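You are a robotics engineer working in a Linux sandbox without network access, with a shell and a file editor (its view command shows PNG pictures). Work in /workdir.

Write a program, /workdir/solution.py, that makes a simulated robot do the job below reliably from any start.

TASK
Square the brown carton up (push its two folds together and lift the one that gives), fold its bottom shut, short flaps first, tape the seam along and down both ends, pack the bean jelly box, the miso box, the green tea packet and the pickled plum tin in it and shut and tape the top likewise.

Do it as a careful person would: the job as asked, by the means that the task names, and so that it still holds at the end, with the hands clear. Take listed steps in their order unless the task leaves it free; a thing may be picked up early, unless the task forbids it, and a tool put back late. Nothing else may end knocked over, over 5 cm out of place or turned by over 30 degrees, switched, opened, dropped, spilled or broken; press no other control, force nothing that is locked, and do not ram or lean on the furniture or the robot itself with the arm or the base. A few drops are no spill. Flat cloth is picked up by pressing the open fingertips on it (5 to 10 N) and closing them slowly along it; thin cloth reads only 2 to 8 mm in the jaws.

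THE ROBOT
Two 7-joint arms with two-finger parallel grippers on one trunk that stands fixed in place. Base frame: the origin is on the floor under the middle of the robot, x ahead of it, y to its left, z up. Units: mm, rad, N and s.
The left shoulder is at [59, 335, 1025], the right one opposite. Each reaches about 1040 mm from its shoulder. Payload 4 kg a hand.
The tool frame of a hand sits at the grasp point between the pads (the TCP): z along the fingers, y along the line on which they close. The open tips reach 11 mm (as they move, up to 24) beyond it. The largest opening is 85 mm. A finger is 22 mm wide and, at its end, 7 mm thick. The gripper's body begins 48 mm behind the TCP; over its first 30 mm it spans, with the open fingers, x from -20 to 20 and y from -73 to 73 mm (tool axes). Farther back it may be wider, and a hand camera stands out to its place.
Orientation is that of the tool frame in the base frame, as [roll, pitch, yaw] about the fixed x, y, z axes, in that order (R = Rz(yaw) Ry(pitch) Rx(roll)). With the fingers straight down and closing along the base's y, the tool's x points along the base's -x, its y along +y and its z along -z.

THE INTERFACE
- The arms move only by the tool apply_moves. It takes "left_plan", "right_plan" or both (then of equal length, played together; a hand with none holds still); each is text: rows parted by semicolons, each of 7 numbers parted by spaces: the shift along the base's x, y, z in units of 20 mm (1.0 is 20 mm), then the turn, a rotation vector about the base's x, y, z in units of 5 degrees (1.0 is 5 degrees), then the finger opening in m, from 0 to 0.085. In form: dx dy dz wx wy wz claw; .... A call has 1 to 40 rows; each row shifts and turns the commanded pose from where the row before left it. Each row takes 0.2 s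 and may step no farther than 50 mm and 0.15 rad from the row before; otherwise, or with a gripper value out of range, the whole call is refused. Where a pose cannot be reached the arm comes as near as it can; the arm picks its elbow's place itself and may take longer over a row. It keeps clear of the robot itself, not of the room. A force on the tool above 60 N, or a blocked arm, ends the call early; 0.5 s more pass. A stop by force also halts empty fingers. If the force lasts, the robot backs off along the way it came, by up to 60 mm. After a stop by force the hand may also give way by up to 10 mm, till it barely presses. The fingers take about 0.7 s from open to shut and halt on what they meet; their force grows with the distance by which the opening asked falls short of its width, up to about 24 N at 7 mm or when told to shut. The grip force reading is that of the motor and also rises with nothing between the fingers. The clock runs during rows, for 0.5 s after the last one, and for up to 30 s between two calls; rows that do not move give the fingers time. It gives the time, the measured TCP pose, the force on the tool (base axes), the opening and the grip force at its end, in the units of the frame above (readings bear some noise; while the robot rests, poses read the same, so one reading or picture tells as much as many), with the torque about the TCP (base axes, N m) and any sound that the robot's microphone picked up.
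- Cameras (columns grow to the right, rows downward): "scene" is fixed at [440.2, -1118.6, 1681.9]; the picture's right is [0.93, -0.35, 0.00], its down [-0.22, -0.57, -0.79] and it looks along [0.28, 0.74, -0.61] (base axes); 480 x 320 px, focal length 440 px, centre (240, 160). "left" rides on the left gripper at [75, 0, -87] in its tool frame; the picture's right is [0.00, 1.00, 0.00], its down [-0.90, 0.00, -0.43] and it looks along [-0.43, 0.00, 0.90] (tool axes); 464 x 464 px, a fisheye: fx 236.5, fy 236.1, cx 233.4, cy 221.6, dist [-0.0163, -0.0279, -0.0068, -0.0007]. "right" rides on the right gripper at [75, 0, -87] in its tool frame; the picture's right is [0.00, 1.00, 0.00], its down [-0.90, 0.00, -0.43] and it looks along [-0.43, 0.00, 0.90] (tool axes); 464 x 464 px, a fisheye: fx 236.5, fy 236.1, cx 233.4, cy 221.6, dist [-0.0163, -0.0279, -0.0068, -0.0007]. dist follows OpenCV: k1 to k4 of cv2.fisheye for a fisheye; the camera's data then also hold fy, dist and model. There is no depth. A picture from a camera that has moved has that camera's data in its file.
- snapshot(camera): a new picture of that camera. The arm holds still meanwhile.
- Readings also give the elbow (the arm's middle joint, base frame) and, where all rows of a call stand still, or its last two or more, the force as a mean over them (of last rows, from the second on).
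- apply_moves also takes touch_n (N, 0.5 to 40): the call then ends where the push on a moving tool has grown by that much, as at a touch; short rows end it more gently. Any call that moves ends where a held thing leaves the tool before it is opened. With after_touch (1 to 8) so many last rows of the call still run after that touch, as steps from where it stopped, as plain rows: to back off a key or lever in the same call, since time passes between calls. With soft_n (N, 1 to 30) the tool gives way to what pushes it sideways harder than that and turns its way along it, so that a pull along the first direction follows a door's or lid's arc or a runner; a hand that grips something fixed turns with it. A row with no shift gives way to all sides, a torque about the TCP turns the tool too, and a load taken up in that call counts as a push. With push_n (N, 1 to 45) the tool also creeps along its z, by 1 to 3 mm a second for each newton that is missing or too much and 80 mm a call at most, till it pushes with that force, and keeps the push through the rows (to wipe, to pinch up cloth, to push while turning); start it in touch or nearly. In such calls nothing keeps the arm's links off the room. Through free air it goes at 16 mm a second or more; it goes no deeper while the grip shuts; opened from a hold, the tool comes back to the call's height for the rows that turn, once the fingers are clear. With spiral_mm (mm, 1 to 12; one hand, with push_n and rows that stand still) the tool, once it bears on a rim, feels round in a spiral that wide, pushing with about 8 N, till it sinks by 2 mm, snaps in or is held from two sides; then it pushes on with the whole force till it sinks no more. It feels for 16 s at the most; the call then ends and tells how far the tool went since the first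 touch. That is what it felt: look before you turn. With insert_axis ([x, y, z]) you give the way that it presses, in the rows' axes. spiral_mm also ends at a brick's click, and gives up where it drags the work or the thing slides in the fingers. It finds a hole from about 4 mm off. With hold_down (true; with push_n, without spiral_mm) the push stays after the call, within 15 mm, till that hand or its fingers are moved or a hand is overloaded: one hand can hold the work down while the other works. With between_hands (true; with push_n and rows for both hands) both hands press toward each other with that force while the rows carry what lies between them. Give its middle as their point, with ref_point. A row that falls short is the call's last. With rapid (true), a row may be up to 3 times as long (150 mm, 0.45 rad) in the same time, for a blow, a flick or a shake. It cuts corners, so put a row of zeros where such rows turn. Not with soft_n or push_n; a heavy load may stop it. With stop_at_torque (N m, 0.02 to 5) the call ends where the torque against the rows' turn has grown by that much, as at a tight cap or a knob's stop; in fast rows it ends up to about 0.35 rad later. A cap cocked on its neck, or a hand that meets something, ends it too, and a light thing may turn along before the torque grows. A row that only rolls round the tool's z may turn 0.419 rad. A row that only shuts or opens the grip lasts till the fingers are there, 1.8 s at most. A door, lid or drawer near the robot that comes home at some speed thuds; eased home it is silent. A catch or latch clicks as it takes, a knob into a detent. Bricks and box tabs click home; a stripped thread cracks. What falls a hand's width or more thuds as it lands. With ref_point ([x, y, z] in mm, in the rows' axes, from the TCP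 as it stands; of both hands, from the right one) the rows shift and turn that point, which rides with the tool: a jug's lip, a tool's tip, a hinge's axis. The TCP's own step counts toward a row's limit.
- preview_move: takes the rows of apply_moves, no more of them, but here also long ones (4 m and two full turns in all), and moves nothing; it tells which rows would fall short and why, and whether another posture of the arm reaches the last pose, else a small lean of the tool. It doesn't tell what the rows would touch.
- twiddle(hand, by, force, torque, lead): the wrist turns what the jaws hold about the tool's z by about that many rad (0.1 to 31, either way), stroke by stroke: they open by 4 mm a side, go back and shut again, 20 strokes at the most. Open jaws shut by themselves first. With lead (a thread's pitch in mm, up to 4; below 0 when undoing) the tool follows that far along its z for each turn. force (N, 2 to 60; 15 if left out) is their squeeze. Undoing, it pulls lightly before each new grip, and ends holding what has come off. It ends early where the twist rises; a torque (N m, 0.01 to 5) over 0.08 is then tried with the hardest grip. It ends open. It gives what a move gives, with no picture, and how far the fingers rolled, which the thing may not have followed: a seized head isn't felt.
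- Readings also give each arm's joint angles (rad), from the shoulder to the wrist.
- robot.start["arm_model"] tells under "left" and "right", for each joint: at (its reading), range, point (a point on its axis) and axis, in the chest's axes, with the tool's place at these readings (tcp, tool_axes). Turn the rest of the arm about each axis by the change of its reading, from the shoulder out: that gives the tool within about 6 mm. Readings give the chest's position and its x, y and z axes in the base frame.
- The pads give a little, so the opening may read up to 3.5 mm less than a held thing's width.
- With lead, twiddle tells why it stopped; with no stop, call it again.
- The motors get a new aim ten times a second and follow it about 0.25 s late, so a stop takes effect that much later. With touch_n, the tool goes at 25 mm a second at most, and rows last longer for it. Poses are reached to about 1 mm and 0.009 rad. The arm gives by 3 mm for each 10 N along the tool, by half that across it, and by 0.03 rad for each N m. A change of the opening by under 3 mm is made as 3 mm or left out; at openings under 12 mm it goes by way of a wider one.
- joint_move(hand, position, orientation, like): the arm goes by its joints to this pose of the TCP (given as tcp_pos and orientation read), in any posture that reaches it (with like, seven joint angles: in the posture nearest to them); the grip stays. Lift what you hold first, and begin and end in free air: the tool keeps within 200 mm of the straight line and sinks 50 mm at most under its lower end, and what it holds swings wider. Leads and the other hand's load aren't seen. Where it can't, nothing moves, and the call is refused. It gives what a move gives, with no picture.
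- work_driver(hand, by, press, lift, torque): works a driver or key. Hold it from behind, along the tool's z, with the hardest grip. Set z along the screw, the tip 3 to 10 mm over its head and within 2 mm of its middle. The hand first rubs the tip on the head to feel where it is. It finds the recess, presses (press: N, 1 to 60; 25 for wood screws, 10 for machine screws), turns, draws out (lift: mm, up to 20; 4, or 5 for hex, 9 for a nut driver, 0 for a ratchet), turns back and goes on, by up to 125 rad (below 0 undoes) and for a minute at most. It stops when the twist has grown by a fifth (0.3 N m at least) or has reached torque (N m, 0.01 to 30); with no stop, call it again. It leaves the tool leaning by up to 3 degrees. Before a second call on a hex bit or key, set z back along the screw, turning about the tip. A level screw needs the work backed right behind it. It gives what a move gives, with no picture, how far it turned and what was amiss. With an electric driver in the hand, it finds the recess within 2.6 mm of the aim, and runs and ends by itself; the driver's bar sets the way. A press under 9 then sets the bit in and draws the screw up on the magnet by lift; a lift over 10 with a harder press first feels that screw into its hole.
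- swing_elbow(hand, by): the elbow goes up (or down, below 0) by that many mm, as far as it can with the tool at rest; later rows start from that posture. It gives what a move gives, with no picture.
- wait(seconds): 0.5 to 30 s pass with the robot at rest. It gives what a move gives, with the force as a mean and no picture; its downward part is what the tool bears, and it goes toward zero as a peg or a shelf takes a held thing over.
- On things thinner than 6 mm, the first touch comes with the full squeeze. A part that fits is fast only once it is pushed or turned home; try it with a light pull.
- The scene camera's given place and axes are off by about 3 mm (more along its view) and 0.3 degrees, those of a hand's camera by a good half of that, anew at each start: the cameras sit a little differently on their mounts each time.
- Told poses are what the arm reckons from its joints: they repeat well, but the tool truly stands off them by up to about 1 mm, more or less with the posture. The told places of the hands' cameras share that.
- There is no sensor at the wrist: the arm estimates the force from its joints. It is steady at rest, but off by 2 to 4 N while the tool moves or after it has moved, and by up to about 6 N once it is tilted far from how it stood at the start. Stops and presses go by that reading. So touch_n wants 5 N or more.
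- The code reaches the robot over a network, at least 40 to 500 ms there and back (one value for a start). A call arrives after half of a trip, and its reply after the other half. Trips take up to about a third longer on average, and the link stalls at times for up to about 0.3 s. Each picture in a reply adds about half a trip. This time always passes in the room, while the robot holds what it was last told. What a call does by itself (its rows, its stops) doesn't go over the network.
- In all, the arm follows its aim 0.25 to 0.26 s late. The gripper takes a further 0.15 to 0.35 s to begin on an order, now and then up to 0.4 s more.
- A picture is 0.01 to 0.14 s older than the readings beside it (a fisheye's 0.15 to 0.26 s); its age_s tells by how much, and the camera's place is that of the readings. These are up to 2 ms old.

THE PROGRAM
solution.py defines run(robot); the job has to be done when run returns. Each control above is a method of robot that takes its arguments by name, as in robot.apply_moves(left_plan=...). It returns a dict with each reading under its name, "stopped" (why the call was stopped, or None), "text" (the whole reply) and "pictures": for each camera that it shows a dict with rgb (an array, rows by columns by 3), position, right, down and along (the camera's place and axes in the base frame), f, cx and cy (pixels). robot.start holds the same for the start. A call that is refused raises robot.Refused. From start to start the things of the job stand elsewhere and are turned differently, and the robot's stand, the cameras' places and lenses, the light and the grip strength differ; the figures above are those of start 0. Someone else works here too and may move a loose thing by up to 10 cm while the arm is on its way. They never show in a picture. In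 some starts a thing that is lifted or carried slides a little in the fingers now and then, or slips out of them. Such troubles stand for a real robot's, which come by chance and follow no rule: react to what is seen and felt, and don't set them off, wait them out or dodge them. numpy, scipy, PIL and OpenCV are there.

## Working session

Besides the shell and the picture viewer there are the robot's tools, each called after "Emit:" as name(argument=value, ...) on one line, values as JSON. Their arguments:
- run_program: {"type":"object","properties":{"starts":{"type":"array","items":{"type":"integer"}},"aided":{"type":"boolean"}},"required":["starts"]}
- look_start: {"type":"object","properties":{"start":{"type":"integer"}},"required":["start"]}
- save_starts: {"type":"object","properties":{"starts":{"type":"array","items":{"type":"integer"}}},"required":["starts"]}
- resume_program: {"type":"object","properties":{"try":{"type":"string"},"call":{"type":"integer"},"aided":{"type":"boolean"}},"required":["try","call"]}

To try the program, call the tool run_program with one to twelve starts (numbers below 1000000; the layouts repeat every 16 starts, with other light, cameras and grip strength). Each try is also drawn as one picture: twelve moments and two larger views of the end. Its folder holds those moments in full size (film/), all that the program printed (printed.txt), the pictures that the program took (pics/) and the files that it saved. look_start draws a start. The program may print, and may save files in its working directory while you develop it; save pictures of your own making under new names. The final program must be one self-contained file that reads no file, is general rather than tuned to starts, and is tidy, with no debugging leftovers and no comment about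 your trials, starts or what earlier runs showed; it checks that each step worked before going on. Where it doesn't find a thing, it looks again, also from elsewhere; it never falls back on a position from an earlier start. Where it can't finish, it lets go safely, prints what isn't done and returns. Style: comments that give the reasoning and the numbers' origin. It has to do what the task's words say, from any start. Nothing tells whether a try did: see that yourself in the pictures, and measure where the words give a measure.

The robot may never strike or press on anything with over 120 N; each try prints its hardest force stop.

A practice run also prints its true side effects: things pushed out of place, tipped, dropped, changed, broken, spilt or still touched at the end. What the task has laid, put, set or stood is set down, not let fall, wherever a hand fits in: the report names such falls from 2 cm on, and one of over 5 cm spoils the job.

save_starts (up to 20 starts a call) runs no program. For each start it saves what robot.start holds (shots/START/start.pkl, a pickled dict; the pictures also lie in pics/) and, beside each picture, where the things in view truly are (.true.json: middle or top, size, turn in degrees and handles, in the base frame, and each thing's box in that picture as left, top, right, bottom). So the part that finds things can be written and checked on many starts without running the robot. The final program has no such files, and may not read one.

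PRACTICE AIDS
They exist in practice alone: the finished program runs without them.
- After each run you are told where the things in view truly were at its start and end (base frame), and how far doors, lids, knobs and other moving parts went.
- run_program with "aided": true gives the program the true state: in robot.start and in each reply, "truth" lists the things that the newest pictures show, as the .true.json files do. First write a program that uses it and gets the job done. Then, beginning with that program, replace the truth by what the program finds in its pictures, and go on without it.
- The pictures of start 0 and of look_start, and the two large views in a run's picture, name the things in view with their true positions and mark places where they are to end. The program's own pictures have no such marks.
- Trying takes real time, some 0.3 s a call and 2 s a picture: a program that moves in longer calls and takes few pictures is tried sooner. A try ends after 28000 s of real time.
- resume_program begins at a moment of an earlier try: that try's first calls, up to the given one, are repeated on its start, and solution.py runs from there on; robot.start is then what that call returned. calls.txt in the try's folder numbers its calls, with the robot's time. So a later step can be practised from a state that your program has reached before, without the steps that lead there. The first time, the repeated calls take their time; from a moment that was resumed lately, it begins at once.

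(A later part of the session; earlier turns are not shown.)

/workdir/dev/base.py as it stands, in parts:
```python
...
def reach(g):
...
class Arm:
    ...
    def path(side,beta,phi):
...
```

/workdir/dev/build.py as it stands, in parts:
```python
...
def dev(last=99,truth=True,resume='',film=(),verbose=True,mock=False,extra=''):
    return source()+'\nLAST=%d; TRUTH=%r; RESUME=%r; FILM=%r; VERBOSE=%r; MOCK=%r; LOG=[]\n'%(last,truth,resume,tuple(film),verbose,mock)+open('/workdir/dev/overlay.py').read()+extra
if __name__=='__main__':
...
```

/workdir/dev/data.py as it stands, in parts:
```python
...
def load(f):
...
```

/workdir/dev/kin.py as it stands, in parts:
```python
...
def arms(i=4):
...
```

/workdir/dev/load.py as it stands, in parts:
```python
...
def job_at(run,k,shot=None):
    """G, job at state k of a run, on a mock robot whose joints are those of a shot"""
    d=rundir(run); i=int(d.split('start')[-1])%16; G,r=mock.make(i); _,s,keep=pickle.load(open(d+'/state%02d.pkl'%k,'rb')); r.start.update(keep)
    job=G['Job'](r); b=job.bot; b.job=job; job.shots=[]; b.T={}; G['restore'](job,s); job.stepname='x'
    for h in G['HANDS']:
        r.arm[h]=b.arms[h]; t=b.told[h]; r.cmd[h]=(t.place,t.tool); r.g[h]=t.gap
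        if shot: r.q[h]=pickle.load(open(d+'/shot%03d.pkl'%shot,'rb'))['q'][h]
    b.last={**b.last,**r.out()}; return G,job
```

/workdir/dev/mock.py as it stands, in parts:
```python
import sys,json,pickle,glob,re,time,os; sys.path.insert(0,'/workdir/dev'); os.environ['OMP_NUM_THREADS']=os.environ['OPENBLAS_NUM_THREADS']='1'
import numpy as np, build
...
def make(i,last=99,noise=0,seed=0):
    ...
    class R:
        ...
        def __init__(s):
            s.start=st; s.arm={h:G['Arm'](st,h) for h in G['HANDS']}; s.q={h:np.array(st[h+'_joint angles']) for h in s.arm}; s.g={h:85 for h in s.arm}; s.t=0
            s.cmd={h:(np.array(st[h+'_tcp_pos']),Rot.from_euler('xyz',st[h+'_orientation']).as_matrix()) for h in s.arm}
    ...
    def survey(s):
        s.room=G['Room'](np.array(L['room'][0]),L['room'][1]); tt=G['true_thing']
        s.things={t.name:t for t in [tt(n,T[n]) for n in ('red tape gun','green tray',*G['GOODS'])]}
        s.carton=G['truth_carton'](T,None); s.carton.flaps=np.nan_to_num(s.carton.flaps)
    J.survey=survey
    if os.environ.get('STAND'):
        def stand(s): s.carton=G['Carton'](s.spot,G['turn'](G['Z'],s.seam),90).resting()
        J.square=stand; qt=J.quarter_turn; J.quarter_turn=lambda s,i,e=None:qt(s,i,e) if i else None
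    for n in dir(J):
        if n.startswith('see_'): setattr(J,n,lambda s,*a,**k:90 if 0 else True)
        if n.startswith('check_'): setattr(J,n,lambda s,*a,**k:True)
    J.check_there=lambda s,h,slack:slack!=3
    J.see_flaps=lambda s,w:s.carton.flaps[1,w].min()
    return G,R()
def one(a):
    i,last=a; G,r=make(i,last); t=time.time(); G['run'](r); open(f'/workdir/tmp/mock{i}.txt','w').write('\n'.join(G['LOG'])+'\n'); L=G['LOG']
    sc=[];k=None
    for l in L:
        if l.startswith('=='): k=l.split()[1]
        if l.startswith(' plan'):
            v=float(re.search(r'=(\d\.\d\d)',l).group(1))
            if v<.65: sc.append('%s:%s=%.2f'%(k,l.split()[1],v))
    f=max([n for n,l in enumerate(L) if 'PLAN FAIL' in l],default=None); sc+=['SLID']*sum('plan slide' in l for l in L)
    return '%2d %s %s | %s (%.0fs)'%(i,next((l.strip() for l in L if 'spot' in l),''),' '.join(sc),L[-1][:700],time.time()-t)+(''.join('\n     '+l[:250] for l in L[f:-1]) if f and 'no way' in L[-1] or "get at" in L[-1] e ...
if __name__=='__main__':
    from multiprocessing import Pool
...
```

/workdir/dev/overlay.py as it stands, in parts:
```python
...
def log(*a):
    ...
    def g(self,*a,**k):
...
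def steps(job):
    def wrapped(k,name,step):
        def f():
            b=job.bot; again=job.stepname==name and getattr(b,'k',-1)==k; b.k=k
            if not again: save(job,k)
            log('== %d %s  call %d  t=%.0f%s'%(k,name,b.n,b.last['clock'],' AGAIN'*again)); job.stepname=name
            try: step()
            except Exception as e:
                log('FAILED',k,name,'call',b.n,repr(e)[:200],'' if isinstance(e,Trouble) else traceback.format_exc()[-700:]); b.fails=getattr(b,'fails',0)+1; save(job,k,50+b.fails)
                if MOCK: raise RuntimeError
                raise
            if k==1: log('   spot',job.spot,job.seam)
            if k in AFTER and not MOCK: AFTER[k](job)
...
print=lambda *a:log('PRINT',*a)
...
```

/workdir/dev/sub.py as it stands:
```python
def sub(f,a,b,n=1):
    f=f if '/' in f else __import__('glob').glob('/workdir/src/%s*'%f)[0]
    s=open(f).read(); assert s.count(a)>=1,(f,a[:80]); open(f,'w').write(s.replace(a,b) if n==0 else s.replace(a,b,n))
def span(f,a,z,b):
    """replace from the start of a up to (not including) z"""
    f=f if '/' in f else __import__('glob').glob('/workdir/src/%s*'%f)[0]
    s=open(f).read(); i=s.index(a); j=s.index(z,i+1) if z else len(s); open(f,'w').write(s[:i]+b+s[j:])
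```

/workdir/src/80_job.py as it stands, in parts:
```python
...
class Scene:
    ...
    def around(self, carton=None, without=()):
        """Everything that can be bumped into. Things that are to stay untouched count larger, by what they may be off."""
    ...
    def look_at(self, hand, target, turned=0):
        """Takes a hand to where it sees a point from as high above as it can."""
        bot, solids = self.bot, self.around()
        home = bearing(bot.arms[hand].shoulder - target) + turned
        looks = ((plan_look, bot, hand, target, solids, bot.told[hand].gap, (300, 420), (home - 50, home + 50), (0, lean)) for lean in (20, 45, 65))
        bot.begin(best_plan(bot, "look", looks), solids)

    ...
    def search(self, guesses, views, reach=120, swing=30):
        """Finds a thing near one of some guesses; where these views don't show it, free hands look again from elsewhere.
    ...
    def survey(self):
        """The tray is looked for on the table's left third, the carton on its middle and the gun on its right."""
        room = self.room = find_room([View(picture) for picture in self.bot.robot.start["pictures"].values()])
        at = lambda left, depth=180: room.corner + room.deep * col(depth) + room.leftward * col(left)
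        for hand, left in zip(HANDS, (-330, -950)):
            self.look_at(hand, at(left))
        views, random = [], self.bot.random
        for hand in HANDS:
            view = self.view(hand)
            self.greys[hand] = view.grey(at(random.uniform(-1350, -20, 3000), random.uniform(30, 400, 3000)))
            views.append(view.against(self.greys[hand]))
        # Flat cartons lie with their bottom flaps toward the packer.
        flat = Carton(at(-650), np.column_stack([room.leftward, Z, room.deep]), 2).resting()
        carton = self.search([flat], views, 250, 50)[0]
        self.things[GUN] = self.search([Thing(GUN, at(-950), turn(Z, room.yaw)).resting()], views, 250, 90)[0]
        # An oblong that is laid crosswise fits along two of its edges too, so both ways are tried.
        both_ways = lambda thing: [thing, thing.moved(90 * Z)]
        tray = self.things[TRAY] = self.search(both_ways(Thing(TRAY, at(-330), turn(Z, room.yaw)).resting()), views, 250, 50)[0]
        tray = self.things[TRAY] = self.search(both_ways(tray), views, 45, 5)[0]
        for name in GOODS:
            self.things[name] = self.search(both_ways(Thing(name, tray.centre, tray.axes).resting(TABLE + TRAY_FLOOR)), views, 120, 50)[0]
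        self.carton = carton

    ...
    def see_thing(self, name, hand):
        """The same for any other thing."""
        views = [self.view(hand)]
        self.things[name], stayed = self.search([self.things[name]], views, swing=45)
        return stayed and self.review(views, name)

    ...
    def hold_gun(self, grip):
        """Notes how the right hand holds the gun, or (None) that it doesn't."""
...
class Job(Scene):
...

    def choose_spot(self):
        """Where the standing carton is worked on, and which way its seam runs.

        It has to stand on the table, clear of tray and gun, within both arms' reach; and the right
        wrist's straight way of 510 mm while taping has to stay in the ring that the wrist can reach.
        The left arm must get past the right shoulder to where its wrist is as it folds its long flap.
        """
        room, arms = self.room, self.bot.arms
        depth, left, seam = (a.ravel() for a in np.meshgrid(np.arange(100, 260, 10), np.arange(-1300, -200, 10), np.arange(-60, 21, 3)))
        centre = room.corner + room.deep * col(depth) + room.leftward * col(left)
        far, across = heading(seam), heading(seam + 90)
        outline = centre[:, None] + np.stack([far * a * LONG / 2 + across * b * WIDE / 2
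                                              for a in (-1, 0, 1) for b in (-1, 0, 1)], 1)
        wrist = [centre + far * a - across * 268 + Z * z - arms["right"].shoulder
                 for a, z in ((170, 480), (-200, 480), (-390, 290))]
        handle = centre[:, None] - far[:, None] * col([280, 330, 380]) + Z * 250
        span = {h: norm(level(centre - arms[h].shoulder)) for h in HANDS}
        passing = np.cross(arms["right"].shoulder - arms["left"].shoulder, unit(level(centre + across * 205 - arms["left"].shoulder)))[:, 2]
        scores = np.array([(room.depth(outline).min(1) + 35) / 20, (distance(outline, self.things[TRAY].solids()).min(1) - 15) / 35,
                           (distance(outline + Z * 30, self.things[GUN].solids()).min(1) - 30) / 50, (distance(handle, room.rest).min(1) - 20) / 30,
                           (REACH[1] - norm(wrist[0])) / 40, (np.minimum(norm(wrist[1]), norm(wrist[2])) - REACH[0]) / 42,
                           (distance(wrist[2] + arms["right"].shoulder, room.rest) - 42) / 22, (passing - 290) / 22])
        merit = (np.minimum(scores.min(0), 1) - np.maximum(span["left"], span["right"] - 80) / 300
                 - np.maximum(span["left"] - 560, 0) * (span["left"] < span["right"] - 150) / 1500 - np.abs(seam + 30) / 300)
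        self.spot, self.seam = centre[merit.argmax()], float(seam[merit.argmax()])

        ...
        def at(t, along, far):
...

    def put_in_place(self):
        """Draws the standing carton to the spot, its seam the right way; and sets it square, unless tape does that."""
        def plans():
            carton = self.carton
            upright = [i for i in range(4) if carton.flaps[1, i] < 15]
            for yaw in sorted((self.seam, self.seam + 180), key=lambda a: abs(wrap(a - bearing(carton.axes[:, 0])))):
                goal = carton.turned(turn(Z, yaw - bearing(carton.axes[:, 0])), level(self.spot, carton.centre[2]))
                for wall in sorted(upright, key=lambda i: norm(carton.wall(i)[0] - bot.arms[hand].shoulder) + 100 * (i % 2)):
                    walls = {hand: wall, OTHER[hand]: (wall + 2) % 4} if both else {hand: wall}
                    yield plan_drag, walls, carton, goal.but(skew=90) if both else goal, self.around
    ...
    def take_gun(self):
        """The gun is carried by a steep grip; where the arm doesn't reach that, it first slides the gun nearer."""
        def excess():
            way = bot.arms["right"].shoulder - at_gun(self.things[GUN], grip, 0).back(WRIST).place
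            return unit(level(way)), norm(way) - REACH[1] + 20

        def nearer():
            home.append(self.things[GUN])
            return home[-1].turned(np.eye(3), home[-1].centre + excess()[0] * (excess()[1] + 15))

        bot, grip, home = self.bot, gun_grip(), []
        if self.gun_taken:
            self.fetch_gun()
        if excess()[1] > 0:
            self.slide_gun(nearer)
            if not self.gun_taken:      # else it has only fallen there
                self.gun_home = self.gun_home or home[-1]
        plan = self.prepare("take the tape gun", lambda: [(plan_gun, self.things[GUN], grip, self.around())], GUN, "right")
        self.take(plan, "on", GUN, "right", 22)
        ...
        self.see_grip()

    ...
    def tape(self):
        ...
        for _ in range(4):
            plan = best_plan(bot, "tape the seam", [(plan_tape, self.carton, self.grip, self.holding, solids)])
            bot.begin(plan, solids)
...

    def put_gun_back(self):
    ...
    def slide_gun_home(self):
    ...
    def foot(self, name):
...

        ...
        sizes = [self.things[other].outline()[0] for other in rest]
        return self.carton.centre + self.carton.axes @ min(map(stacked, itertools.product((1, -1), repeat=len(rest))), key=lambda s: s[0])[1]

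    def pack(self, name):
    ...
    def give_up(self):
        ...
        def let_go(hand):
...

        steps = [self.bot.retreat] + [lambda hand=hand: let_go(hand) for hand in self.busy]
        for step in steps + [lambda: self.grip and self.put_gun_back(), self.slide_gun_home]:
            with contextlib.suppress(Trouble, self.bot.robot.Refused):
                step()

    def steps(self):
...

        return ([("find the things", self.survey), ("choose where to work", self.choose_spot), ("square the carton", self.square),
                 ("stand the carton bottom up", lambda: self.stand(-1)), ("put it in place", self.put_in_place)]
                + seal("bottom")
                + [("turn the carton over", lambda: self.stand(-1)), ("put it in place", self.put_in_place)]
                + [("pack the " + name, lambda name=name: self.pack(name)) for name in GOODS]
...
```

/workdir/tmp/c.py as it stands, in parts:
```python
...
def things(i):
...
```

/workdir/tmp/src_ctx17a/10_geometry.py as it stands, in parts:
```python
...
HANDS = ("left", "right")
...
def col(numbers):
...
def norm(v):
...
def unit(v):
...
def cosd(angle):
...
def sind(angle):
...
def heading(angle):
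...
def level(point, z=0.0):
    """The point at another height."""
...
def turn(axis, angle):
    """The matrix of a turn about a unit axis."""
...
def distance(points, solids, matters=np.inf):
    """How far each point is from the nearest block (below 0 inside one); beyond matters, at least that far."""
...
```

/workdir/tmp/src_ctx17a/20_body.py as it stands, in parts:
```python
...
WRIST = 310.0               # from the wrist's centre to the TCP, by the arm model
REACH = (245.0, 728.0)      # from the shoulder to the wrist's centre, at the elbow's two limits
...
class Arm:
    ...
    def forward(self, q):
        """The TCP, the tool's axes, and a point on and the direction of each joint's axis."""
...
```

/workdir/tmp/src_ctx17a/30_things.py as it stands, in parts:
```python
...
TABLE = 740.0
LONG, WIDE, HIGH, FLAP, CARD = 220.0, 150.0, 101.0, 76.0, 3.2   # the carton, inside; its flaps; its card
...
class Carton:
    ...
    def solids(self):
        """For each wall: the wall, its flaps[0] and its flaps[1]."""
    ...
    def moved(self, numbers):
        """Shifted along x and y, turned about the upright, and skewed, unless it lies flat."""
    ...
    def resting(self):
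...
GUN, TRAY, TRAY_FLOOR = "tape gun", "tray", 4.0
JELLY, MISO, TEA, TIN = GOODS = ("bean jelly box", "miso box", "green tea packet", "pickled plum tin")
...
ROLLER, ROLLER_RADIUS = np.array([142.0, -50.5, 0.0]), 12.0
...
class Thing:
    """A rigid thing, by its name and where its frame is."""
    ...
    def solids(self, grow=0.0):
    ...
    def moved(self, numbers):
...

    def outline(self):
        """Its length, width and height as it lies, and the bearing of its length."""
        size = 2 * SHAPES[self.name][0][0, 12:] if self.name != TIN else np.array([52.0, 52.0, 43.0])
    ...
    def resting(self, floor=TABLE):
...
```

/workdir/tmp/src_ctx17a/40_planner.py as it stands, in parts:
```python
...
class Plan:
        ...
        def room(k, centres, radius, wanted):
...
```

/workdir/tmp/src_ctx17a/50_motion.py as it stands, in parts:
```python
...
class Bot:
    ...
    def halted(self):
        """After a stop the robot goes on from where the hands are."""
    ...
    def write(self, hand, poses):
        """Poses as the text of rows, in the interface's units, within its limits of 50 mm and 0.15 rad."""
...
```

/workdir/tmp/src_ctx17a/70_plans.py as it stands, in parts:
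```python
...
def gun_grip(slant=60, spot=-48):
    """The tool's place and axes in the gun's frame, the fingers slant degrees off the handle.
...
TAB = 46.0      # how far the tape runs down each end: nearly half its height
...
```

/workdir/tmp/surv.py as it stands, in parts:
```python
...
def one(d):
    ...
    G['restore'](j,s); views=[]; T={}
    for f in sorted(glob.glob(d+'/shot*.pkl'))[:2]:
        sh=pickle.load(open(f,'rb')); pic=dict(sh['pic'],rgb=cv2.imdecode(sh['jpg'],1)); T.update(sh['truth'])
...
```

```bash
cd /workdir && python3 - <<'E'
import sys; sys.path.insert(0,'dev')
from sub import *
sub('80','''        # An oblong that is laid crosswise fits along two of its edges too, so both ways are tried.
        both_ways = lambda thing: [thing, thing.moved(90 * Z)]
        tray = self.things[TRAY] = self.search(both_ways(Thing(TRAY, at(-330), turn(Z, room.yaw)).resting()), views, 250, 50)[0]
        tray = self.things[TRAY] = self.search(both_ways(tray), views, 45, 5)[0]
        for name in GOODS:
            self.things[name] = self.search(both_ways(Thing(name, tray.centre, tray.axes).resting(TABLE + TRAY_FLOOR)), views, 120, 50)[0]
''','''        tray = self.things[TRAY] = self.search(Thing(TRAY, at(-330), turn(Z, room.yaw)).resting().both_ways(), views, 250, 50)[0]
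        for name in GOODS:
            guess = Thing(name, tray.centre, tray.axes).resting(TABLE + TRAY_FLOOR)
            self.things[name] = self.search(guess.both_ways(), views, 120, 50)[0]
''')
sub('80','''self.search([self.things[name]], views, swing=45)''','''self.search(self.things[name].both_ways(), views, swing=45)''')
sub('30','''    def outline(self):
''','''    def both_ways(self):
        """As it is, and turned crosswise: in a picture, an oblong that is laid the wrong way still fits along two edges."""
        return [self] if self.name in (GUN, TIN) else [self, self.moved(90 * Z)]

    def outline(self):
''')
sub('80','''        steps = [self.bot.retreat] + [lambda hand=hand: let_go(hand) for hand in self.busy]
        for step in steps + [lambda: self.grip and self.put_gun_back(), self.slide_gun_home]:
            with contextlib.suppress(Trouble, self.bot.robot.Refused):
                step()
''','''        steps = [self.recover] + [lambda hand=hand: let_go(hand) for hand in self.busy]
        for step in steps + [lambda: self.grip and self.put_gun_back(), lambda: GUN in self.things and self.slide_gun_home()]:
            with contextlib.suppress(Exception):    # whatever fails, the rest is still to be tried
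                step()
''')
E
cat > tmp/tp.py <<'E'
import sys,pickle,glob; sys.path.insert(0,'/workdir/dev')
from mock import *
def one(a):
    d,stt,slant=a
    n=int(d.split('start')[1]); G,r=make(n%16,1); j=G['Job'](r); k,s,st=pickle.load(open(d+'/state%02d.pkl'%stt,'rb')); G['restore'](j,s)
    f=max(f for f in glob.glob(d+'/shot*.pkl') if int(f[-7:-4])<=s['_n']); sh=pickle.load(open(f,'rb')); j.bot.last.update({h+'_joint angles':sh['q'][h] for h in G['HANDS']}); j.bot.last['left_finger_gap']=62
    j.things.pop('tape gun',None); g=G['gun_grip'](slant,-51); j.hold_gun((g[0]+[0,0,-3],g[1]))
    try: p=G['best_plan'](j.bot,'tape',[(G['plan_tape'],j.carton,j.grip,j.holding,j.around())])
    except Exception as e: pass
    return '%s %d s%d off %s %.0f  %s'%(d[5:],stt,slant,np.round((j.carton.centre-j.spot)@j.carton.axes)[:2],G['bearing'](j.carton.axes[:,0])-j.seam,' '.join(re.sub(r'[-0-9.]+>','',l) for l in G['LOG'])[:260])
if __name__=='__main__':
    from multiprocessing import Pool
    ds=sys.argv[1].split(','); 
    for s in Pool(2).imap(one,[('runs/0%s_start%s'%tuple(d.split('_')),k,sl) for d in ds for k in (7,17) for sl in map(int,sys.argv[2].split(','))]): print(s,flush=True)
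E
python3 tmp/tp.py 80_619,80_826,80_829,80_821,80_824 48
```

```text
080_start619 7 s48 off [1. 2.] -2   PLAN FAIL tape ['0.28']       why: 0.28 r reach start0 ; 0.34 apart cut61 [  7 -55 -63]-[ 80 -52  88] ; 0.67 r down60 link7 s9
080_start619 17 s48 off [ 2. -3.] 3   PLAN FAIL tape ['-0.35']       why: -0.35 r down52 link7 s9 ; -0.18 apart along37 [ -7 -55 -63]-[80 -1 88] ; 0.71 r reach start0
080_start826 7 s48 off [ 1. 21.] 7   PLAN FAIL tape ['0.07']       why: 0.07 r reach start0 ; 0.11 apart along46 [ -7 -55 -63]-[80 -1 88] ; 0.85 r down61 link7 s9
080_start826 17 s48 off [-3. -5.] 2   PLAN FAIL tape ['-0.29']       why: -0.29 r down60 link7 s9 ; 0.32 apart along45 [ -7 -55 -63]-[80 -1 88]
080_start829 7 s48 off [6. 4.] 0   plan tape =0.64 0.64 45s ['r az-151 ln61', 'l az88 ln57']       why: 0.64 apart down47 link0-[   0    0 -205] ; 0.91 r reach start0 ; 1.00 l ease let go66[-0.5  0.9 -0.1  0.9 -0.8  1.8 -1.4]
080_start829 17 s48 off [1. 1.] 2   PLAN FAIL tape ['0.04']       why: 0.04 r down60 link7 s9
080_start821 7 s48 off [ -5. -15.] 3   plan tape =0.72 0.72 11s ['r az-163 ln60', 'l az94 ln56']
080_start821 17 s48 off [ 3. -3.] -0   plan tape =1.00 1.00 3s ['r az-165 ln59', 'l az97 ln65']
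080_start824 7 s48 off [ -1. -13.] -0   plan tape =0.68 0.68 11s ['r az-123 ln52', 'l az85 ln66']       why: 0.68 r ease down60[-2.8  1.6 -2.   2.   0.3  1.6 -0.9] ; 0.92 l ease make way31[ 0.7  1.2 -1.   1.3  1.9  0.3 -1.1]
080_start824 17 s48 off [-1.  2.] -0   plan tape =1.00 1.00 2s ['r az-122 ln52', 'l az90 ln47']
```

```bash
cd /workdir && cat > tmp/wr.py <<'E'
import sys,pickle,glob; sys.path.insert(0,'/workdir/dev')
from mock import *
G,r=make(11,1); globals().update({k:G[k] for k in 'Z sind cosd ROLLER ROLLER_RADIUS WRIST gun_grip heading norm LONG CARD HIGH TAB'.split()})
def wrist(slant,point,normal,lean,off=0):
    g=gun_grip(slant,-51 if slant<55 else -48); far=np.array([1.,0,0]); top=Z*(HIGH+2*CARD)
    nose=-Z*cosd(lean)+far*sind(lean); side=far*cosd(lean)+Z*sind(lean); axes=np.stack([nose,side,np.cross(nose,side)],-1)
    out=Z*cosd(normal)+far*sind(normal); place=top+point+out*(ROLLER_RADIUS+off)+axes@(g[0]-ROLLER); return np.round(place-WRIST*(axes@g[1])[:,2])
end=LONG/2+CARD; far=np.array([1.,0,0])
for s in (48,60):
    print(s,'start',[wrist(s,far*end,90,l,26) for l in(-25,-8,8)],'\n  up',[wrist(s,far*end,90,l) for l in(-25,-8,8)],'\n  mid',[wrist(s,0*far,0,l) for l in(0,40)],'\n  round',wrist(s,-far*end,0,54),'down',[wrist(s,-far*end-Z*44,-90,l) for l in(54,59)],'cut',wrist(s,-far*end-Z*44,-90,40),'leave',wrist(s,-far*end+Z*20,-90,32,55))
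for d in('080_start619','080_start826'):
  for k in(7,17):
    j=G['Job'](r); G['restore'](j,pickle.load(open('runs/%s/state%02d.pkl'%(d,k),'rb'))[1]); c=j.carton
    w=wrist(48,-far*end-Z*44,-90,54); print(d,k,c.centre,G['bearing'](c.axes[:,0]),np.round(c.centre+c.axes@(w*[1,1,0]))[:2],c.axes[2,2])
print(j.bot.arms['left'].points[:3],j.bot.arms['right'].shoulder)
E
python3 tmp/wr.py
```

```text
48 start [array([ 350., -230.,  457.]), array([ 239., -230.,  499.]), array([ 128., -230.,  508.])] 
  up [array([ 324., -230.,  457.]), array([ 213., -230.,  499.]), array([ 102., -230.,  508.])] 
  mid [array([  32., -230.,  520.]), array([-232., -230.,  447.])] 
  round [-418. -230.  381.] down [array([-430., -230.,  325.]), array([-452., -230.,  297.])] cut [-358. -230.  391.] leave [-365. -230.  484.]
60 start [array([ 326., -268.,  406.]), array([ 231., -268.,  445.]), array([ 135., -268.,  454.])] 
  up [array([ 300., -268.,  406.]), array([ 205., -268.,  445.]), array([ 109., -268.,  454.])] 
  mid [array([  32., -268.,  464.]), array([-197., -268.,  405.])] 
  round [-373. -268.  348.] down [array([-385., -268.,  292.]), array([-404., -268.,  269.])] cut [-322. -268.  349.] leave [-335. -268.  437.]
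080_start619 7 [634.8 268.1 866.5] -31.71975062877893 [148. 299.] 1.0
080_start619 17 [633.  262.8 793.7] -26.859936420793094 [146. 252.] 1.0000000000093165
080_start826 7 [614.8 248.5 866.5] -23.227074577221014 [129. 207.] 1.000000000000054
080_start826 17 [601.  227.3 793.7] -28.301295089210683 [113. 229.] 1.0000000000209053
[[  59.9  330.1  896.6]
 [  58.9  335.4 1025. ]
 [  88.7  347.6 1233. ]] [  64.  -333.6 1025. ]
```

```bash
cd /workdir && cat > tmp/sp.py <<'E'
import sys,pickle,glob; sys.path.insert(0,'/workdir/dev')
from mock import *
np.set_printoptions(precision=2,suppress=True,linewidth=200)
def scores(G,j,raised,mode):
    globals().update({k:G[k] for k in 'Z col heading norm LONG WIDE HANDS level unit distance TRAY GUN REACH'.split()})
    room, arms = j.room, j.bot.arms
    depth, left, seam = (a.ravel() for a in np.meshgrid(np.arange(100, 260, 10), np.arange(-1300, -200, 10), np.arange(-60, 21, 3)))
    centre = room.corner + room.deep * col(depth) + room.leftward * col(left)
    far, across = heading(seam), heading(seam + 90)
    outline = centre[:, None] + np.stack([far * a * LONG / 2 + across * b * WIDE / 2 for a in (-1, 0, 1) for b in (-1, 0, 1)], 1)
    W=lambda a,b,z: centre + far * a - across * b + Z * z
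    sh=arms['right'].shoulder
    handle = centre[:, None] - far[:, None] * col([280, 330, 380]) + Z * 250
    span = {h: norm(level(centre - arms[h].shoulder)) for h in HANDS}
    passing = np.cross(arms["right"].shoulder - arms["left"].shoulder, unit(level(centre + across * 205 - arms["left"].shoulder)))[:, 2]
    if mode=='old':
        w=[W(170,268,480)-sh,W(-200,268,480)-sh,W(-390,268,290)-sh]
        three=[(REACH[1] - norm(w[0])) / 40, (np.minimum(norm(w[1]), norm(w[2])) - REACH[0]) / 42,(distance(w[2] + sh, room.rest) - 42) / 22]
    else:
        three=[np.min([(REACH[1]-norm(W(*p)+Z*r-sh))/36 for p in((122,230,508),(129,268,454)) for r in raised],0),
           np.min([(norm(W(*p)+Z*r-sh)-REACH[0])/42 for p in((-197,268,405),(-385,268,292),(-430,230,325)) for r in raised],0),
           np.min([(distance(W(*p)+Z*r,room.rest)-55)/36 for p in((-385,268,292),(-430,230,325)) for r in raised],0)]
    s = np.array([(room.depth(outline).min(1) + 35) / 20, (distance(outline, j.things[TRAY].solids()).min(1) - 15) / 35,
                       (distance(outline + Z * 30, j.things[GUN].solids()).min(1) - 30) / 50, (distance(handle, room.rest).min(1) - 20) / 30,*three,(passing - 290) / 22])
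    merit = (np.minimum(s.min(0), 1) - np.maximum(span["left"], span["right"] - 80) / 300
             - np.maximum(span["left"] - 560, 0) * (span["left"] < span["right"] - 150) / 1500 - np.abs(seam + 30) / 300)
    i=merit.argmax(); return '%s %d L%d R%d %s'%(centre[i,:2].astype(int),seam[i],span['left'][i],span['right'][i],np.minimum(s[:,i],2))
for i in (10,11,13,0,1,15,3,8,12):
    G,r=make(i,1); j=G['Job'](r); j.survey(); print(i)
    for nm,ra,mode in(('old',0,'old'),('both',(0,76),''),('bot',(76,),''),('top',(0,),'')): print('  ',nm,scores(G,j,ra,mode))
E
python3 tmp/sp.py; for s in 506 507 509; do grep -E "^   grip|plan tape|PLAN FAIL tape|END" runs/072_start$s/log.txt | sed -E 's/.*slant ([0-9]+).*/s\1/; s/ plan tape the seam =([-0-9.]+).*/T\1/; s/.*END.*\{/{/' | tr '\n' ' '; echo; done
```

```text
10
   old [607 221] -30 L561 R776 [1.6 2.  1.  2.  2.  2.  2.  2. ]
   both [551 279] -60 L497 R783 [1.8 2.  2.  2.  2.  2.  1.1 2. ]
   bot [607 221] -30 L561 R776 [1.6 2.  1.  2.  1.3 2.  1.  2. ]
   top [607 221] -24 L561 R776 [1.2 2.  1.2 2.  1.5 2.  1.  2. ]
11
   old [630 270] -30 L575 R828 [1.7 2.  2.  2.  1.3 2.  1.1 2. ]
   both [658 242] -48 L607 R828 [2.  2.  1.2 2.  1.5 2.  1.1 2. ]
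   bot [651 249] -42 L599 R828 [2.  2.  1.3 2.  1.1 2.  1.  2. ]
   top [658 242] -48 L607 R828 [2.  2.  1.2 2.  2.  2.  1.1 2. ]
13
   old [607 222] -30 L559 R782 [1.6 2.  2.  2.  2.  2.  2.  2. ]
   both [668 156] -36 L634 R784 [2.  2.  1.1 2.  1.1 2.  1.1 2. ]
   bot [613 214] -30 L567 R782 [1.6 2.  2.  2.  1.1 2.  1.1 2. ]
   top [668 156] -30 L634 R784 [1.6 2.  1.2 2.  1.3 2.  2.  2. ]
0
   old [ 611 -116] -42 L712 R593 [1.2 1.1 2.  2.  2.  1.1 2.  2. ]
   both [ 611 -116] -42 L712 R593 [1.2 1.1 2.  2.  2.  1.1 2.  2. ]
   bot [ 611 -116] -42 L712 R593 [1.2 1.1 2.  2.  2.  1.4 2.  2. ]
   top [ 611 -116] -42 L712 R593 [1.2 1.1 2.  2.  2.  1.1 2.  2. ]
1
   old [611 -85] -39 L693 R606 [1.1 1.2 2.  2.  2.  1.3 2.  2. ]
   both [611 -85] -39 L693 R606 [1.1 1.2 2.  2.  2.  1.2 2.  2. ]
   bot [611 -75] -36 L687 R610 [1.1 1.  2.  2.  2.  1.2 2.  2. ]
   top [611 -85] -39 L693 R606 [1.1 1.2 2.  2.  2.  1.2 2.  2. ]
15
   old [ 611 -149] -48 L735 R583 [1.3 1.2 2.  2.  2.  1.6 2.  2. ]
   both [ 611 -149] -48 L735 R583 [1.3 1.2 2.  2.  2.  1.2 2.  2. ]
   bot [ 611 -149] -45 L735 R583 [1.2 1.2 2.  2.  2.  1.2 2.  2. ]
   top [ 611 -149] -48 L735 R583 [1.3 1.2 2.  2.  2.  1.2 2.  2. ]
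3
   old [ 366 -572] -21 L956 R390 [1.2 1.6 2.  1.  0.9 2.  2.  1.2]
   both [ 373 -565] -18 L951 R392 [1.1 1.2 2.  1.4 1.3 2.  2.  1.3]
   bot [ 373 -565] -18 L951 R392 [1.1 1.2 2.  1.4 1.3 2.  2.  1.3]
   top [ 373 -565] -18 L951 R392 [1.1 1.2 2.  1.4 2.  2.  2.  1.3]
8
   old [ 355 -508] -12 L891 R349 [1.1 1.  2.  1.  1.7 2.  2.  1.2]
   both [ 355 -508] -12 L891 R349 [1.1 1.  2.  1.  2.  2.  2.  1.2]
   bot [ 355 -508] -12 L891 R349 [1.1 1.  2.  1.  2.  2.  2.  1.2]
   top [ 355 -508] -12 L891 R349 [1.1 1.  2.  1.  2.  2.  2.  1.2]
12
   old [ 366 -575] -21 L957 R389 [2.  1.  2.  1.1 0.9 2.  2.  1.1]
   both [ 366 -575] -21 L957 R389 [2.  1.  2.  1.1 1.4 2.  2.  1.1]
   bot [ 366 -575] -21 L957 R389 [2.  1.  2.  1.1 1.4 2.  2.  1.1]
   top [ 366 -575] -21 L957 R389 [2.  1.  2.  1.1 2.  2.  2.  1.1]
s51 T1.00 s53 s54 s49 s48 s55 T1.00 s56 s57 s54 {'rip': 36, 'snap': 2} 
s53 T0.93 s51 T0.96 s51 s50 s49 s54 T0.91 s52 T0.98 s52 s52 s50 s52 T0.97 s52 s53 s51 s52 T1.00 s53 s52 s51 {'rip': 0, 'snap': 0} 
s54 T0.56 s54 s52 s49 s49 s49 T0.41 s49 s49 s48 s52 T0.57 s52 s52 s52 s54 T0.56 s54 s54 s54 {'rip': 0, 'snap': 0} 
```

```bash
cd /workdir && python3 - <<'E'
import sys; sys.path.insert(0,'dev')
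from sub import *
sub('80','''    def choose_spot(self):
        """Where the standing carton is worked on, and which way its seam runs.

        It has to stand on the table, clear of tray and gun, within both arms' reach; and the right
        wrist's straight way of 510 mm while taping has to stay in the ring that the wrist can reach.
''','''    def choose_spot(self, raised):
        """Where the carton is worked on while it stands so high on its flaps, and which way its seam runs.

        It has to stand on the table, clear of tray and gun, within both arms' reach; and the right
        wrist's way while taping has to stay in the ring that the wrist can reach, and clear of the robot.
''')
sub('80','''        wrist = [centre + far * a - across * 268 + Z * z - arms["right"].shoulder
                 for a, z in ((170, 480), (-200, 480), (-390, 290))]
''','''        # The wrist where plan_tape begins, passes the middle and ends: for a gun as it is gripped, and one that has drooped.
        wrist = np.stack([centre + far * a - across * b + Z * (z + raised) for a, b, z in (
            (129, 268, 454), (122, 230, 508), (-197, 268, 405), (-385, 268, 292), (-430, 230, 325))], 1)
        stretch = norm(wrist - arms["right"].shoulder)
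''')
sub('80','''                           (REACH[1] - norm(wrist[0])) / 40, (np.minimum(norm(wrist[1]), norm(wrist[2])) - REACH[0]) / 42,
                           (distance(wrist[2] + arms["right"].shoulder, room.rest) - 42) / 22, (passing - 290) / 22])
''','''                           (REACH[1] - stretch.max(1)) / 36, (stretch.min(1) - REACH[0]) / 42,
                           (distance(wrist, room.rest).min(1) - 55) / 36, (passing - 290) / 22])
''')
sub('80','''    def put_in_place(self):
''','''    def turn_over(self):
        self.choose_spot(0)
        self.stand(-1)

    def put_in_place(self):
''')
sub('80','''("choose where to work", self.choose_spot)''','''("choose where to work", lambda: self.choose_spot(FLAP))''')
sub('80','''("turn the carton over", lambda: self.stand(-1))''','''("turn the carton over", self.turn_over)''')
s=open('dev/mock.py').read()
s=s.replace("    J.check_there=","""    def droop(s):
        sl=int(os.environ.get('SLANT',48)); g=G['gun_grip'](sl,-51 if sl<55 else -48); s.hold_gun((g[0]+[0,0,-3*(sl<55)],g[1])); return True
    J.see_grip=droop
    J.check_there=""")
s=s.replace("next((l.strip() for l in L if 'spot' in l),'')","' '.join(l.strip() for l in L if 'spot' in l)")
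open('dev/mock.py','w').write(s)
s=open('dev/overlay.py').read()
s=s.replace("if k==1: log('   spot'","if k in(1,9): log('   spot'")
open('dev/overlay.py','w').write(s)
E
timeout 560 python3 dev/mock.py 11,13,10,0; grep -A1 "plan tape" tmp/mock1[013].txt tmp/mock0.txt | cut -c1-200
```

```text
11 spot [651.8 249.6 740. ] -39.0 SLID | FAILED 5 fold the bottom's short flaps and a long one call 52 NoWay('no way to fold a long flap')  (59s)
      PLAN FAIL fold a long flap ['0.00>-0.84>0.21>-0.42>-0.11>0.21', '-0.41>-0.57>-0.51>-0.41']
           why: 0.21 apart fold14 [ -42   15 -110]-[ -7  40 -45] ; 0.66 l reach over2 ; 0.91 l catch3 [-7 46  7] s16
           why: -0.41 apart fold14 [   0    0 -165]-[ 87 -12 -91] ; 0.89 l fold10 [ -7 -46   7] s22
13 spot [613.9 214.9 740. ] -30.0 spot [607.1 222.2 740. ] -24.0 SLID SLID SLID | == END call 327 t=864 {'rip': 82, 'snap': 2} (76s)
10 spot [607.2 221.9 740. ] -30.0 spot [572.7 272.  740. ] -18.0 17:tape=0.64 SLID SLID SLID | == END call 326 t=856 {'rip': 82, 'snap': 2} (115s)
 0 spot [ 611. -116.  740.] -42.0 spot [ 611. -116.  740.] -42.0  | == END call 317 t=843 {'rip': 82, 'snap': 2} (73s)
tmp/mock10.txt: plan tape the seam =0.95 0.95 2s ['r az-149 ln58', 'l az111 ln62']
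tmp/mock10.txt-== 8 put the tape gun back  call 133  t=351
--
tmp/mock10.txt: plan tape the seam =0.64 0.46>0.64>0.64>0.64>0.64>0.64 7s ['r az-130 ln53', 'l az113 ln68']
tmp/mock10.txt-      why: 0.64 r down51 [   0    0 -250] s9
--
tmp/mock13.txt: plan tape the seam =0.99 0.99 2s ['r az-139 ln51', 'l az87 ln41']
tmp/mock13.txt-== 8 put the tape gun back  call 137  t=368
--
tmp/mock13.txt: plan tape the seam =1.00 1.00 2s ['r az-139 ln55', 'l az84 ln32']
tmp/mock13.txt-== 18 put the tape gun back  call 311  t=825
--
tmp/mock0.txt: plan tape the seam =0.88 0.83>0.88 5s ['r az-164 ln62', 'l az94 ln57']
tmp/mock0.txt-== 8 put the tape gun back  call 131  t=355
--
tmp/mock0.txt: plan tape the seam =1.00 1.00 2s ['r az-163 ln60', 'l az87 ln59']
tmp/mock0.txt-== 18 put the tape gun back  call 306  t=812
```

```bash
cd /workdir && sed -n '/^SPANNED/,/^def gun_grip/p' src/70_plans.py | head -110; grep -B3 -A3 "PLAN FAIL" tmp/mock11.txt | cut -c1-200
```

```text
SPANNED = 94.0  # the angle to which the short flaps are pressed
HOLD = 15.0     # aimed this far below the top, a hand presses with about 20 N; the four flaps push back with 14


def plan_long_flap(plan, hand, carton, around, short=None, later=None):
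    """A hand folds the long flap on its side and presses it down.

    For the first long flap the other hand spans the short ones, beginning with the wall short, and then withdraws.
    The left hand will then spread its fingers aslant over the seam to hold both flaps, near the
    end where the tape arrives last: so it turns their line level and 35 degrees or more off the seam.
    later is the other arm's balls by then, if it has no part in this plan.
    """
    wall, other = 1 + SIDE[hand], OTHER[hand]
    along, across, _ = carton.axes.T
    out = across * SIDE[hand]
    # Till a long flap is held down, only the tips' broad side is safe against slipping off the edge.
    tilt, lean, roll = plan.some(16, 30), plan.some(-58, 58), plan.any(*range(90, 450, 180 if short else 90))
    tool, more = over_edge(out, tilt, lean, roll), plan.some(0, 35)
    shift = along * col(plan.some(-42, -10) if hand == "left" else plan.some(22 if short else -25, 70))
    radius = plan.some(38, 56)
    plan.cost = {hand: (roll % 180 == 0) / 20 + more / 500 + (56 - radius) / 200 - tilt / 100 * bool(short)}

    def push(angle):
        if angle <= 50:
            return on_edge(carton, wall, angle, shift, tilt, tool)
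        # From here on the fingers slide down the face, away from the seam; the other hand keeps the carton in place.
        late = (angle - 50) / 40
        point, into = carton.folded(wall, angle).on_flap(wall, FLAP + (radius - FLAP) * late, shift)
        return touch(point, turn(np.cross(Z, out), more * late) @ tool, 0, into).pressing(into * 3)

    begin = push(max(carton.flaps[1, wall] - 4, 0)).pressing(0 * Z)
    if short:
        plan_span(plan, other, carton, short, around, begin + Z * 35 + out * 45)
        carton, spanning = carton.folded([1, 3], SPANNED), plan.ways[other][-1].pressing(0 * Z)
    else:
        plan.add("start", around(carton), **{hand: begin + Z * 35 + out * 20})
    plan.add("near", around(carton), **{hand: begin + Z * 8})
    for angle in (0, 12, 25, 38, 50, 63, 76, 90):
        plan.result = carton.folded(wall, angle)
        if angle > carton.flaps[1, wall] - 8:
            plan.add("fold", around(plan.result), **{hand: push(angle)})
    plan.add("press", around(plan.result), **{hand: push(90).pressing(-Z * HOLD)})
    if short:
        plan.add("withdraw", around(plan.result), **{other: spanning.back(110)})
        plan.add("withdraw", around(plan.result), **{other: spanning.back(110) + heading(bearing(-out) + plan.some(-90, 90)) * 70})
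    shut = around(carton.folded([0, 2], 90))
    if hand == "right":
        plan.other[len(plan.stages)] = later
        plan.add("wait", shut, right=push(90))
        plan.add("leave", shut, right=push(90) + Z * 20)
        plan.add("leave", shut, right=push(90).back(110) + Z * 70)
        return
    finger, point = plan.any(-1, 1), plan.result.on_flap(wall, radius, shift)[0]
    least = np.degrees(np.arcsin((WIDE / 2 - radius + 18) / (62 + TIP_THICK)))
    level_tool = aim(bearing(out) + least + (66 - least) * plan.some(0, 1), plan.some(28, 70), 90 - 90 * finger)
    plan.cost["left"] = plan.cost["left"] + norm(rotvec(level_tool @ flip(push(90).tool))) / 10
    turning = between((point, push(90).tool), (point, level_tool), 1, 1)[1]
    for t in np.linspace(0, 1, 7):
        plan.add("turn", around(plan.result), left=touch(point, turning(t)[1], 0, -Z).pressing(-Z * 9))
    # The finger that is farther from the seam stays where it is, the other one goes over.
    plan.other[len(plan.stages)] = later
    for gap in (0, 15, 30, 45, 62):
        plan.add("spread", shut, left=touch(point, level_tool, gap, -Z, -finger))
    plan.add("hold", shut, left=touch(point, level_tool, 62, -Z, -finger).pressing(-Z * HOLD))


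def gun_grip(slant=60, spot=-48):
== 5 fold the bottom's short flaps and a long one  call 32  t=106
 plan fold a short flap =0.94 0.49>0.94 0s ['l az-117 ln16']
 plan fold a short flap =1.00 1.00 1s ['l az96 ln19']
 PLAN FAIL fold a long flap ['0.00>-0.84>0.21>-0.42>-0.11>0.21', '-0.41>-0.57>-0.51>-0.41']
      why: 0.21 apart fold14 [ -42   15 -110]-[ -7  40 -45] ; 0.66 l reach over2 ; 0.91 l catch3 [-7 46  7] s16
      why: -0.41 apart fold14 [   0    0 -165]-[ 87 -12 -91] ; 0.89 l fold10 [ -7 -46   7] s22
FAILED 5 fold the bottom's short flaps and a long one call 52 NoWay('no way to fold a long flap') 
```

```bash
cd /workdir && sed -n '/^def plan_span/,/^SPANNED/p' src/70_plans.py; for d in runs/080_start* runs/078_start*; do echo -n "${d#runs/} "; grep -E "^ plan |PLAN FAIL" $d/log.txt | awk '{for(i=1;i<=NF;i++) if($i ~ /^=/){v=substr($i,2)+0; if(v<0.66) printf "%s_%s_%s=%.2f ",$2,$3,$4,v}} /PLAN FAIL/{printf "FAIL:%s_%s ",$3,$5}' | cut -c1-230; echo; done | grep -v '^$'
```

```text
def plan_span(plan, hand, carton, wall, around, waiting):
    """Open fingers press both short flaps down, beside the seam; left half open, these would jam the long flaps.

    The fingers span 100 mm, the flaps' tips as they stand nearly as much. So the tilted hand first
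    takes the wall's flap down to 80 degrees, where its tip is nearest to the other's, and then catches that.
    The other hand is in the pose waiting meanwhile.
    """
    other, out, own = (wall + 2) % 4, carton.wall(wall)[1], carton.axes[:, 1] * SIDE[hand]
    aside, lean, roll = plan.some(20, 46), plan.some(-12, 20), plan.any(0, 180)
    plan.cost[hand] = np.abs(lean - 6) / 300 + np.abs(aside - 36) / 200

    def add(stage, state, rises=(0, 0), shift=0, press=0):
        one, two = (state.on_flap(i, FLAP, own * col(aside))[0] + Z * rise for i, rise in zip((wall, other), rises))
        tilt = np.degrees(np.arctan2((two - one)[0, 2], (one - two)[0] @ out))
        tool = over_edge(out, tilt, lean * (np.cross(out, Z) @ own), roll)
        pose = touch((one + two) / 2 + out * shift, tool, 85, -Z * cosd(tilt) - out * sind(tilt))
        plan.add(stage, around(state), **{hand: pose.pressing(-Z * press), OTHER[hand]: waiting})

    tipped = carton.folded(wall, max(80, carton.flaps[1, wall]))
    add("start", carton, (44, 60), 7)
    add("over", carton, (6, 28), 7)
    add("catch", tipped, (0, 10))
    add("catch", tipped.folded(other, tipped.flaps[1, wall]), press=2)
    add("span", carton.folded([wall, other], SPANNED), press=4)


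SPANNED = 94.0  # the angle to which the short flaps are pressed
080_start611 
080_start619 FAIL:tape_seam FAIL:tape_seam FAIL:tape_seam FAIL:tape_seam 
080_start816 FAIL:pack_bean FAIL:pack_bean FAIL:pack_bean FAIL:pack_bean FAIL:pack_bean FAIL:pack_bean FAIL:pack_bean FAIL:pack_bean 
080_start817 
080_start818 FAIL:pack_bean 
080_start821 FAIL:square_carton tape_the_seam=0.58 
080_start823 
080_start824 square_the_carton=0.64 pack_the_miso=0.45 
080_start826 tape_the_seam=0.55 FAIL:tape_seam FAIL:tape_seam FAIL:tape_seam FAIL:tape_seam 
080_start828 square_the_carton=0.56 
080_start829 
080_start831 tape_the_seam=0.64 pack_the_miso=0.44 pack_the_green=0.50 
078_start609 
078_start611 
078_start612 FAIL:slide_tape FAIL:slide_tape FAIL:slide_tape 
078_start613 square_the_carton=0.31 pack_the_miso=0.49 pack_the_green=0.52 
078_start614 
078_start615 
078_start616 
078_start618 
078_start619 move_the_carton=0.61 FAIL:tape_seam FAIL:put_tape FAIL:put_tape FAIL:put_tape FAIL:put_tape 
078_start620 
078_start621 put_the_tape=0.36 
078_start622 FAIL:square_carton FAIL:square_carton square_the_carton=0.62 pack_the_bean=0.53 pack_the_miso=0.33 pack_the_miso=0.32 pack_the_green=0.37 
```

```bash
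cd /workdir && for d in 078_start622 078_start613 080_start831 080_start818 080_start824; do grep spot runs/$d/log.txt; grep -E -A1 "^ plan pack.*=0\.[0-6]|PLAN FAIL pack" runs/$d/log.txt | sed -E 's/[0-9.>-]*>[0-9.>-]*//g' | cut -c1-210; done; grep -A3 "FAIL square" runs/080_start821/log.txt | cut -c1-200
```

```text
   spot [ 600. -175.  740.] -57.0
 plan pack the bean jelly box =0.53   11s ['l az118 ln26']
      why: 0.53 l near4 [  6 -35 -19] s24 ; 0.54 l reach in29 ; 0.56 l ease in29[ 0.8  1.1  0.4  0.6 -0.5  1.3 -2.8]
--
 plan pack the miso box =0.33   15s ['l az143 ln16']
      why: 0.33 l reach in25 ; 0.34 l down30 [ -42  -15 -110] s22
--
 plan pack the miso box =0.32   6s ['l az153 ln6']
      why: 0.32 l down30 [ -42   15 -110] s22 ; 0.33 l reach in25
--
 plan pack the green tea packet =0.37   9s ['l az124 ln6']
      why: 0.37 l down33 [   0    0 -102] s22 ; 0.40 l ease leave37[ 0.8  1.   0.1  0.7 -0.1  1.5 -2.9] ; 0.93 l reach in29
   spot [ 615. -130.  740.] -45.0
 plan pack the miso box =0.49   8s ['l az114 ln11']
      why: 0.49 l down30 [ -42   15 -110] s22 ; 0.50 l reach in25 ; 0.52 l ease leave35[ 0.9  1.1  1.   0.6  2.2 -1.7 -2.8]
--
 plan pack the green tea packet =0.52   24s ['l az142 ln4']
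      why: 0.52 l reach in25 ; 0.53 l ease leave33[ 0.9  1.1  1.1  0.6  2.2 -1.7 -2.8] ; 0.54 l down29 [-42  15 -93] s22
   spot [ 610.1 -150.   740. ] -48.0
 plan pack the miso box =0.44   9s ['l az154 ln8']
      why: 0.44 l down30 [ -42   15 -110] s22 ; 0.44 l reach in25
--
 plan pack the green tea packet =0.50   19s ['l az157 ln16']
      why: 0.50 l down29 [-42  15 -93] s22 ; 0.53 l reach in25
   spot [ 610.3 -124.6  740. ] -45.0
 PLAN FAIL pack the bean jelly box ['', '']
      why: -2.09 l still carry27 [   0    0 -102] ; -0.11 l near4 link3 s1 ; 0.15 l ease carry11[-0.1  1.1 -1.1  0.5  0.8  2.   2.7]
   spot [ 359.2 -514.2  740. ] -12.0
 plan pack the miso box =0.45   15s ['r az-28 ln2']
      why: 0.45 r near4 [ -7 -35   2] s25
 PLAN FAIL square the carton ['-0.23>-0.22>-0.09>0.07>0.09', '-0.52>-0.52>-0.40>-0.03', '-0.42>-0.31>-0.18>-0.08']
      why: 0.09 l low5 [-7  3  8] s29 ; 0.11 l ease raise18[-0.1  1.4 -0.8  0.9 -0.   1.1  3. ] ; 0.40 l reach start0
      why: -0.03 l low5 [ 7 -3  8] s29 ; 0.54 l reach crack15 ; 0.64 r raise17 [-7 21 18] s20
      why: -0.08 l crack9 [  7  25 -27] s35 ; 0.12 l ease raise18[-0.1  1.4 -0.8  0.9  0.   1.2  3. ] ; 0.12 l reach start0
```

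```bash
cd /workdir && cat > tmp/pk.py <<'E'
import sys,pickle,glob; sys.path.insert(0,'/workdir/dev')
from mock import *
import build
def one(a):
    d,rev=a
    if rev:
        old=build.dev; build.dev=lambda *a,**k: old(*a,**k).replace('itertools.product((1, -1), repeat=len(rest))','itertools.product((-1, 1), repeat=len(rest))')
    n=int(d.split('start')[1]); G,r=make(n%16,1)
    if rev: build.dev=old
    j=G['Job'](r); k,s,st=pickle.load(open(d+'/state11.pkl','rb')); G['restore'](j,s); j.bot.halted(); j.bot.k=11; t=time.time()
    f=max(f for f in glob.glob(d+'/shot*.pkl') if int(f[-7:-4])<=s['_n']); sh=pickle.load(open(f,'rb'))
    for h in G['HANDS']:
        r.q[h]=np.array(sh['q'][h]); p,tl=(x[0] for x in r.arm[h].forward(r.q[h][None])[:2]); r.cmd[h]=(p,tl); r.g[h]=sh['gap'][h]
    j.bot.last.update(r.out()); j.bot.halted()
    try:
        for name in G['GOODS']: j.pack(name)
    except G['Trouble'] as e: G['LOG'].append(' plan pack FAIL =0.00')
    return '%s rev%d %s %s %.0fs'%(d[5:],rev,[re.search(r'=(\d\.\d\d)',l).group(1) for l in G['LOG'] if l.startswith(' plan pack')],[int(t.centre[0]) for t in j.packed.values()],time.time()-t)
if __name__=='__main__':
    from multiprocessing import Pool
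    for s in Pool(2).imap(one,[('runs/0%s_start%s'%tuple(d.split('_')),int(v)) for d in sys.argv[1].split(',') for v in sys.argv[2]]): print(s,flush=True)
E
timeout 400 python3 tmp/pk.py 78_622,78_613,80_831,80_816,80_818,80_817 1
```

```text
078_start622 rev1 ['0.43', '0.74', '0.77', '0.58'] [-43, 62, 60, -43] 25s
078_start613 rev1 ['0.78', '0.72', '0.76', '0.70'] [-42, 61, 60, -42] 25s
080_start831 rev1 ['0.36', '0.73', '0.74', '0.73'] [-42, 61, 60, -42] 23s
080_start816 rev1 ['0.60', '0.74', '0.76', '0.70'] [-43, 62, 60, -43] 30s
080_start818 rev1 ['0.81', '0.73', '0.73', '0.73'] [-42, 61, 60, -42] 21s
080_start817 rev1 ['0.83', '0.74', '0.76', '0.74'] [-43, 62, 60, -43] 17s
```

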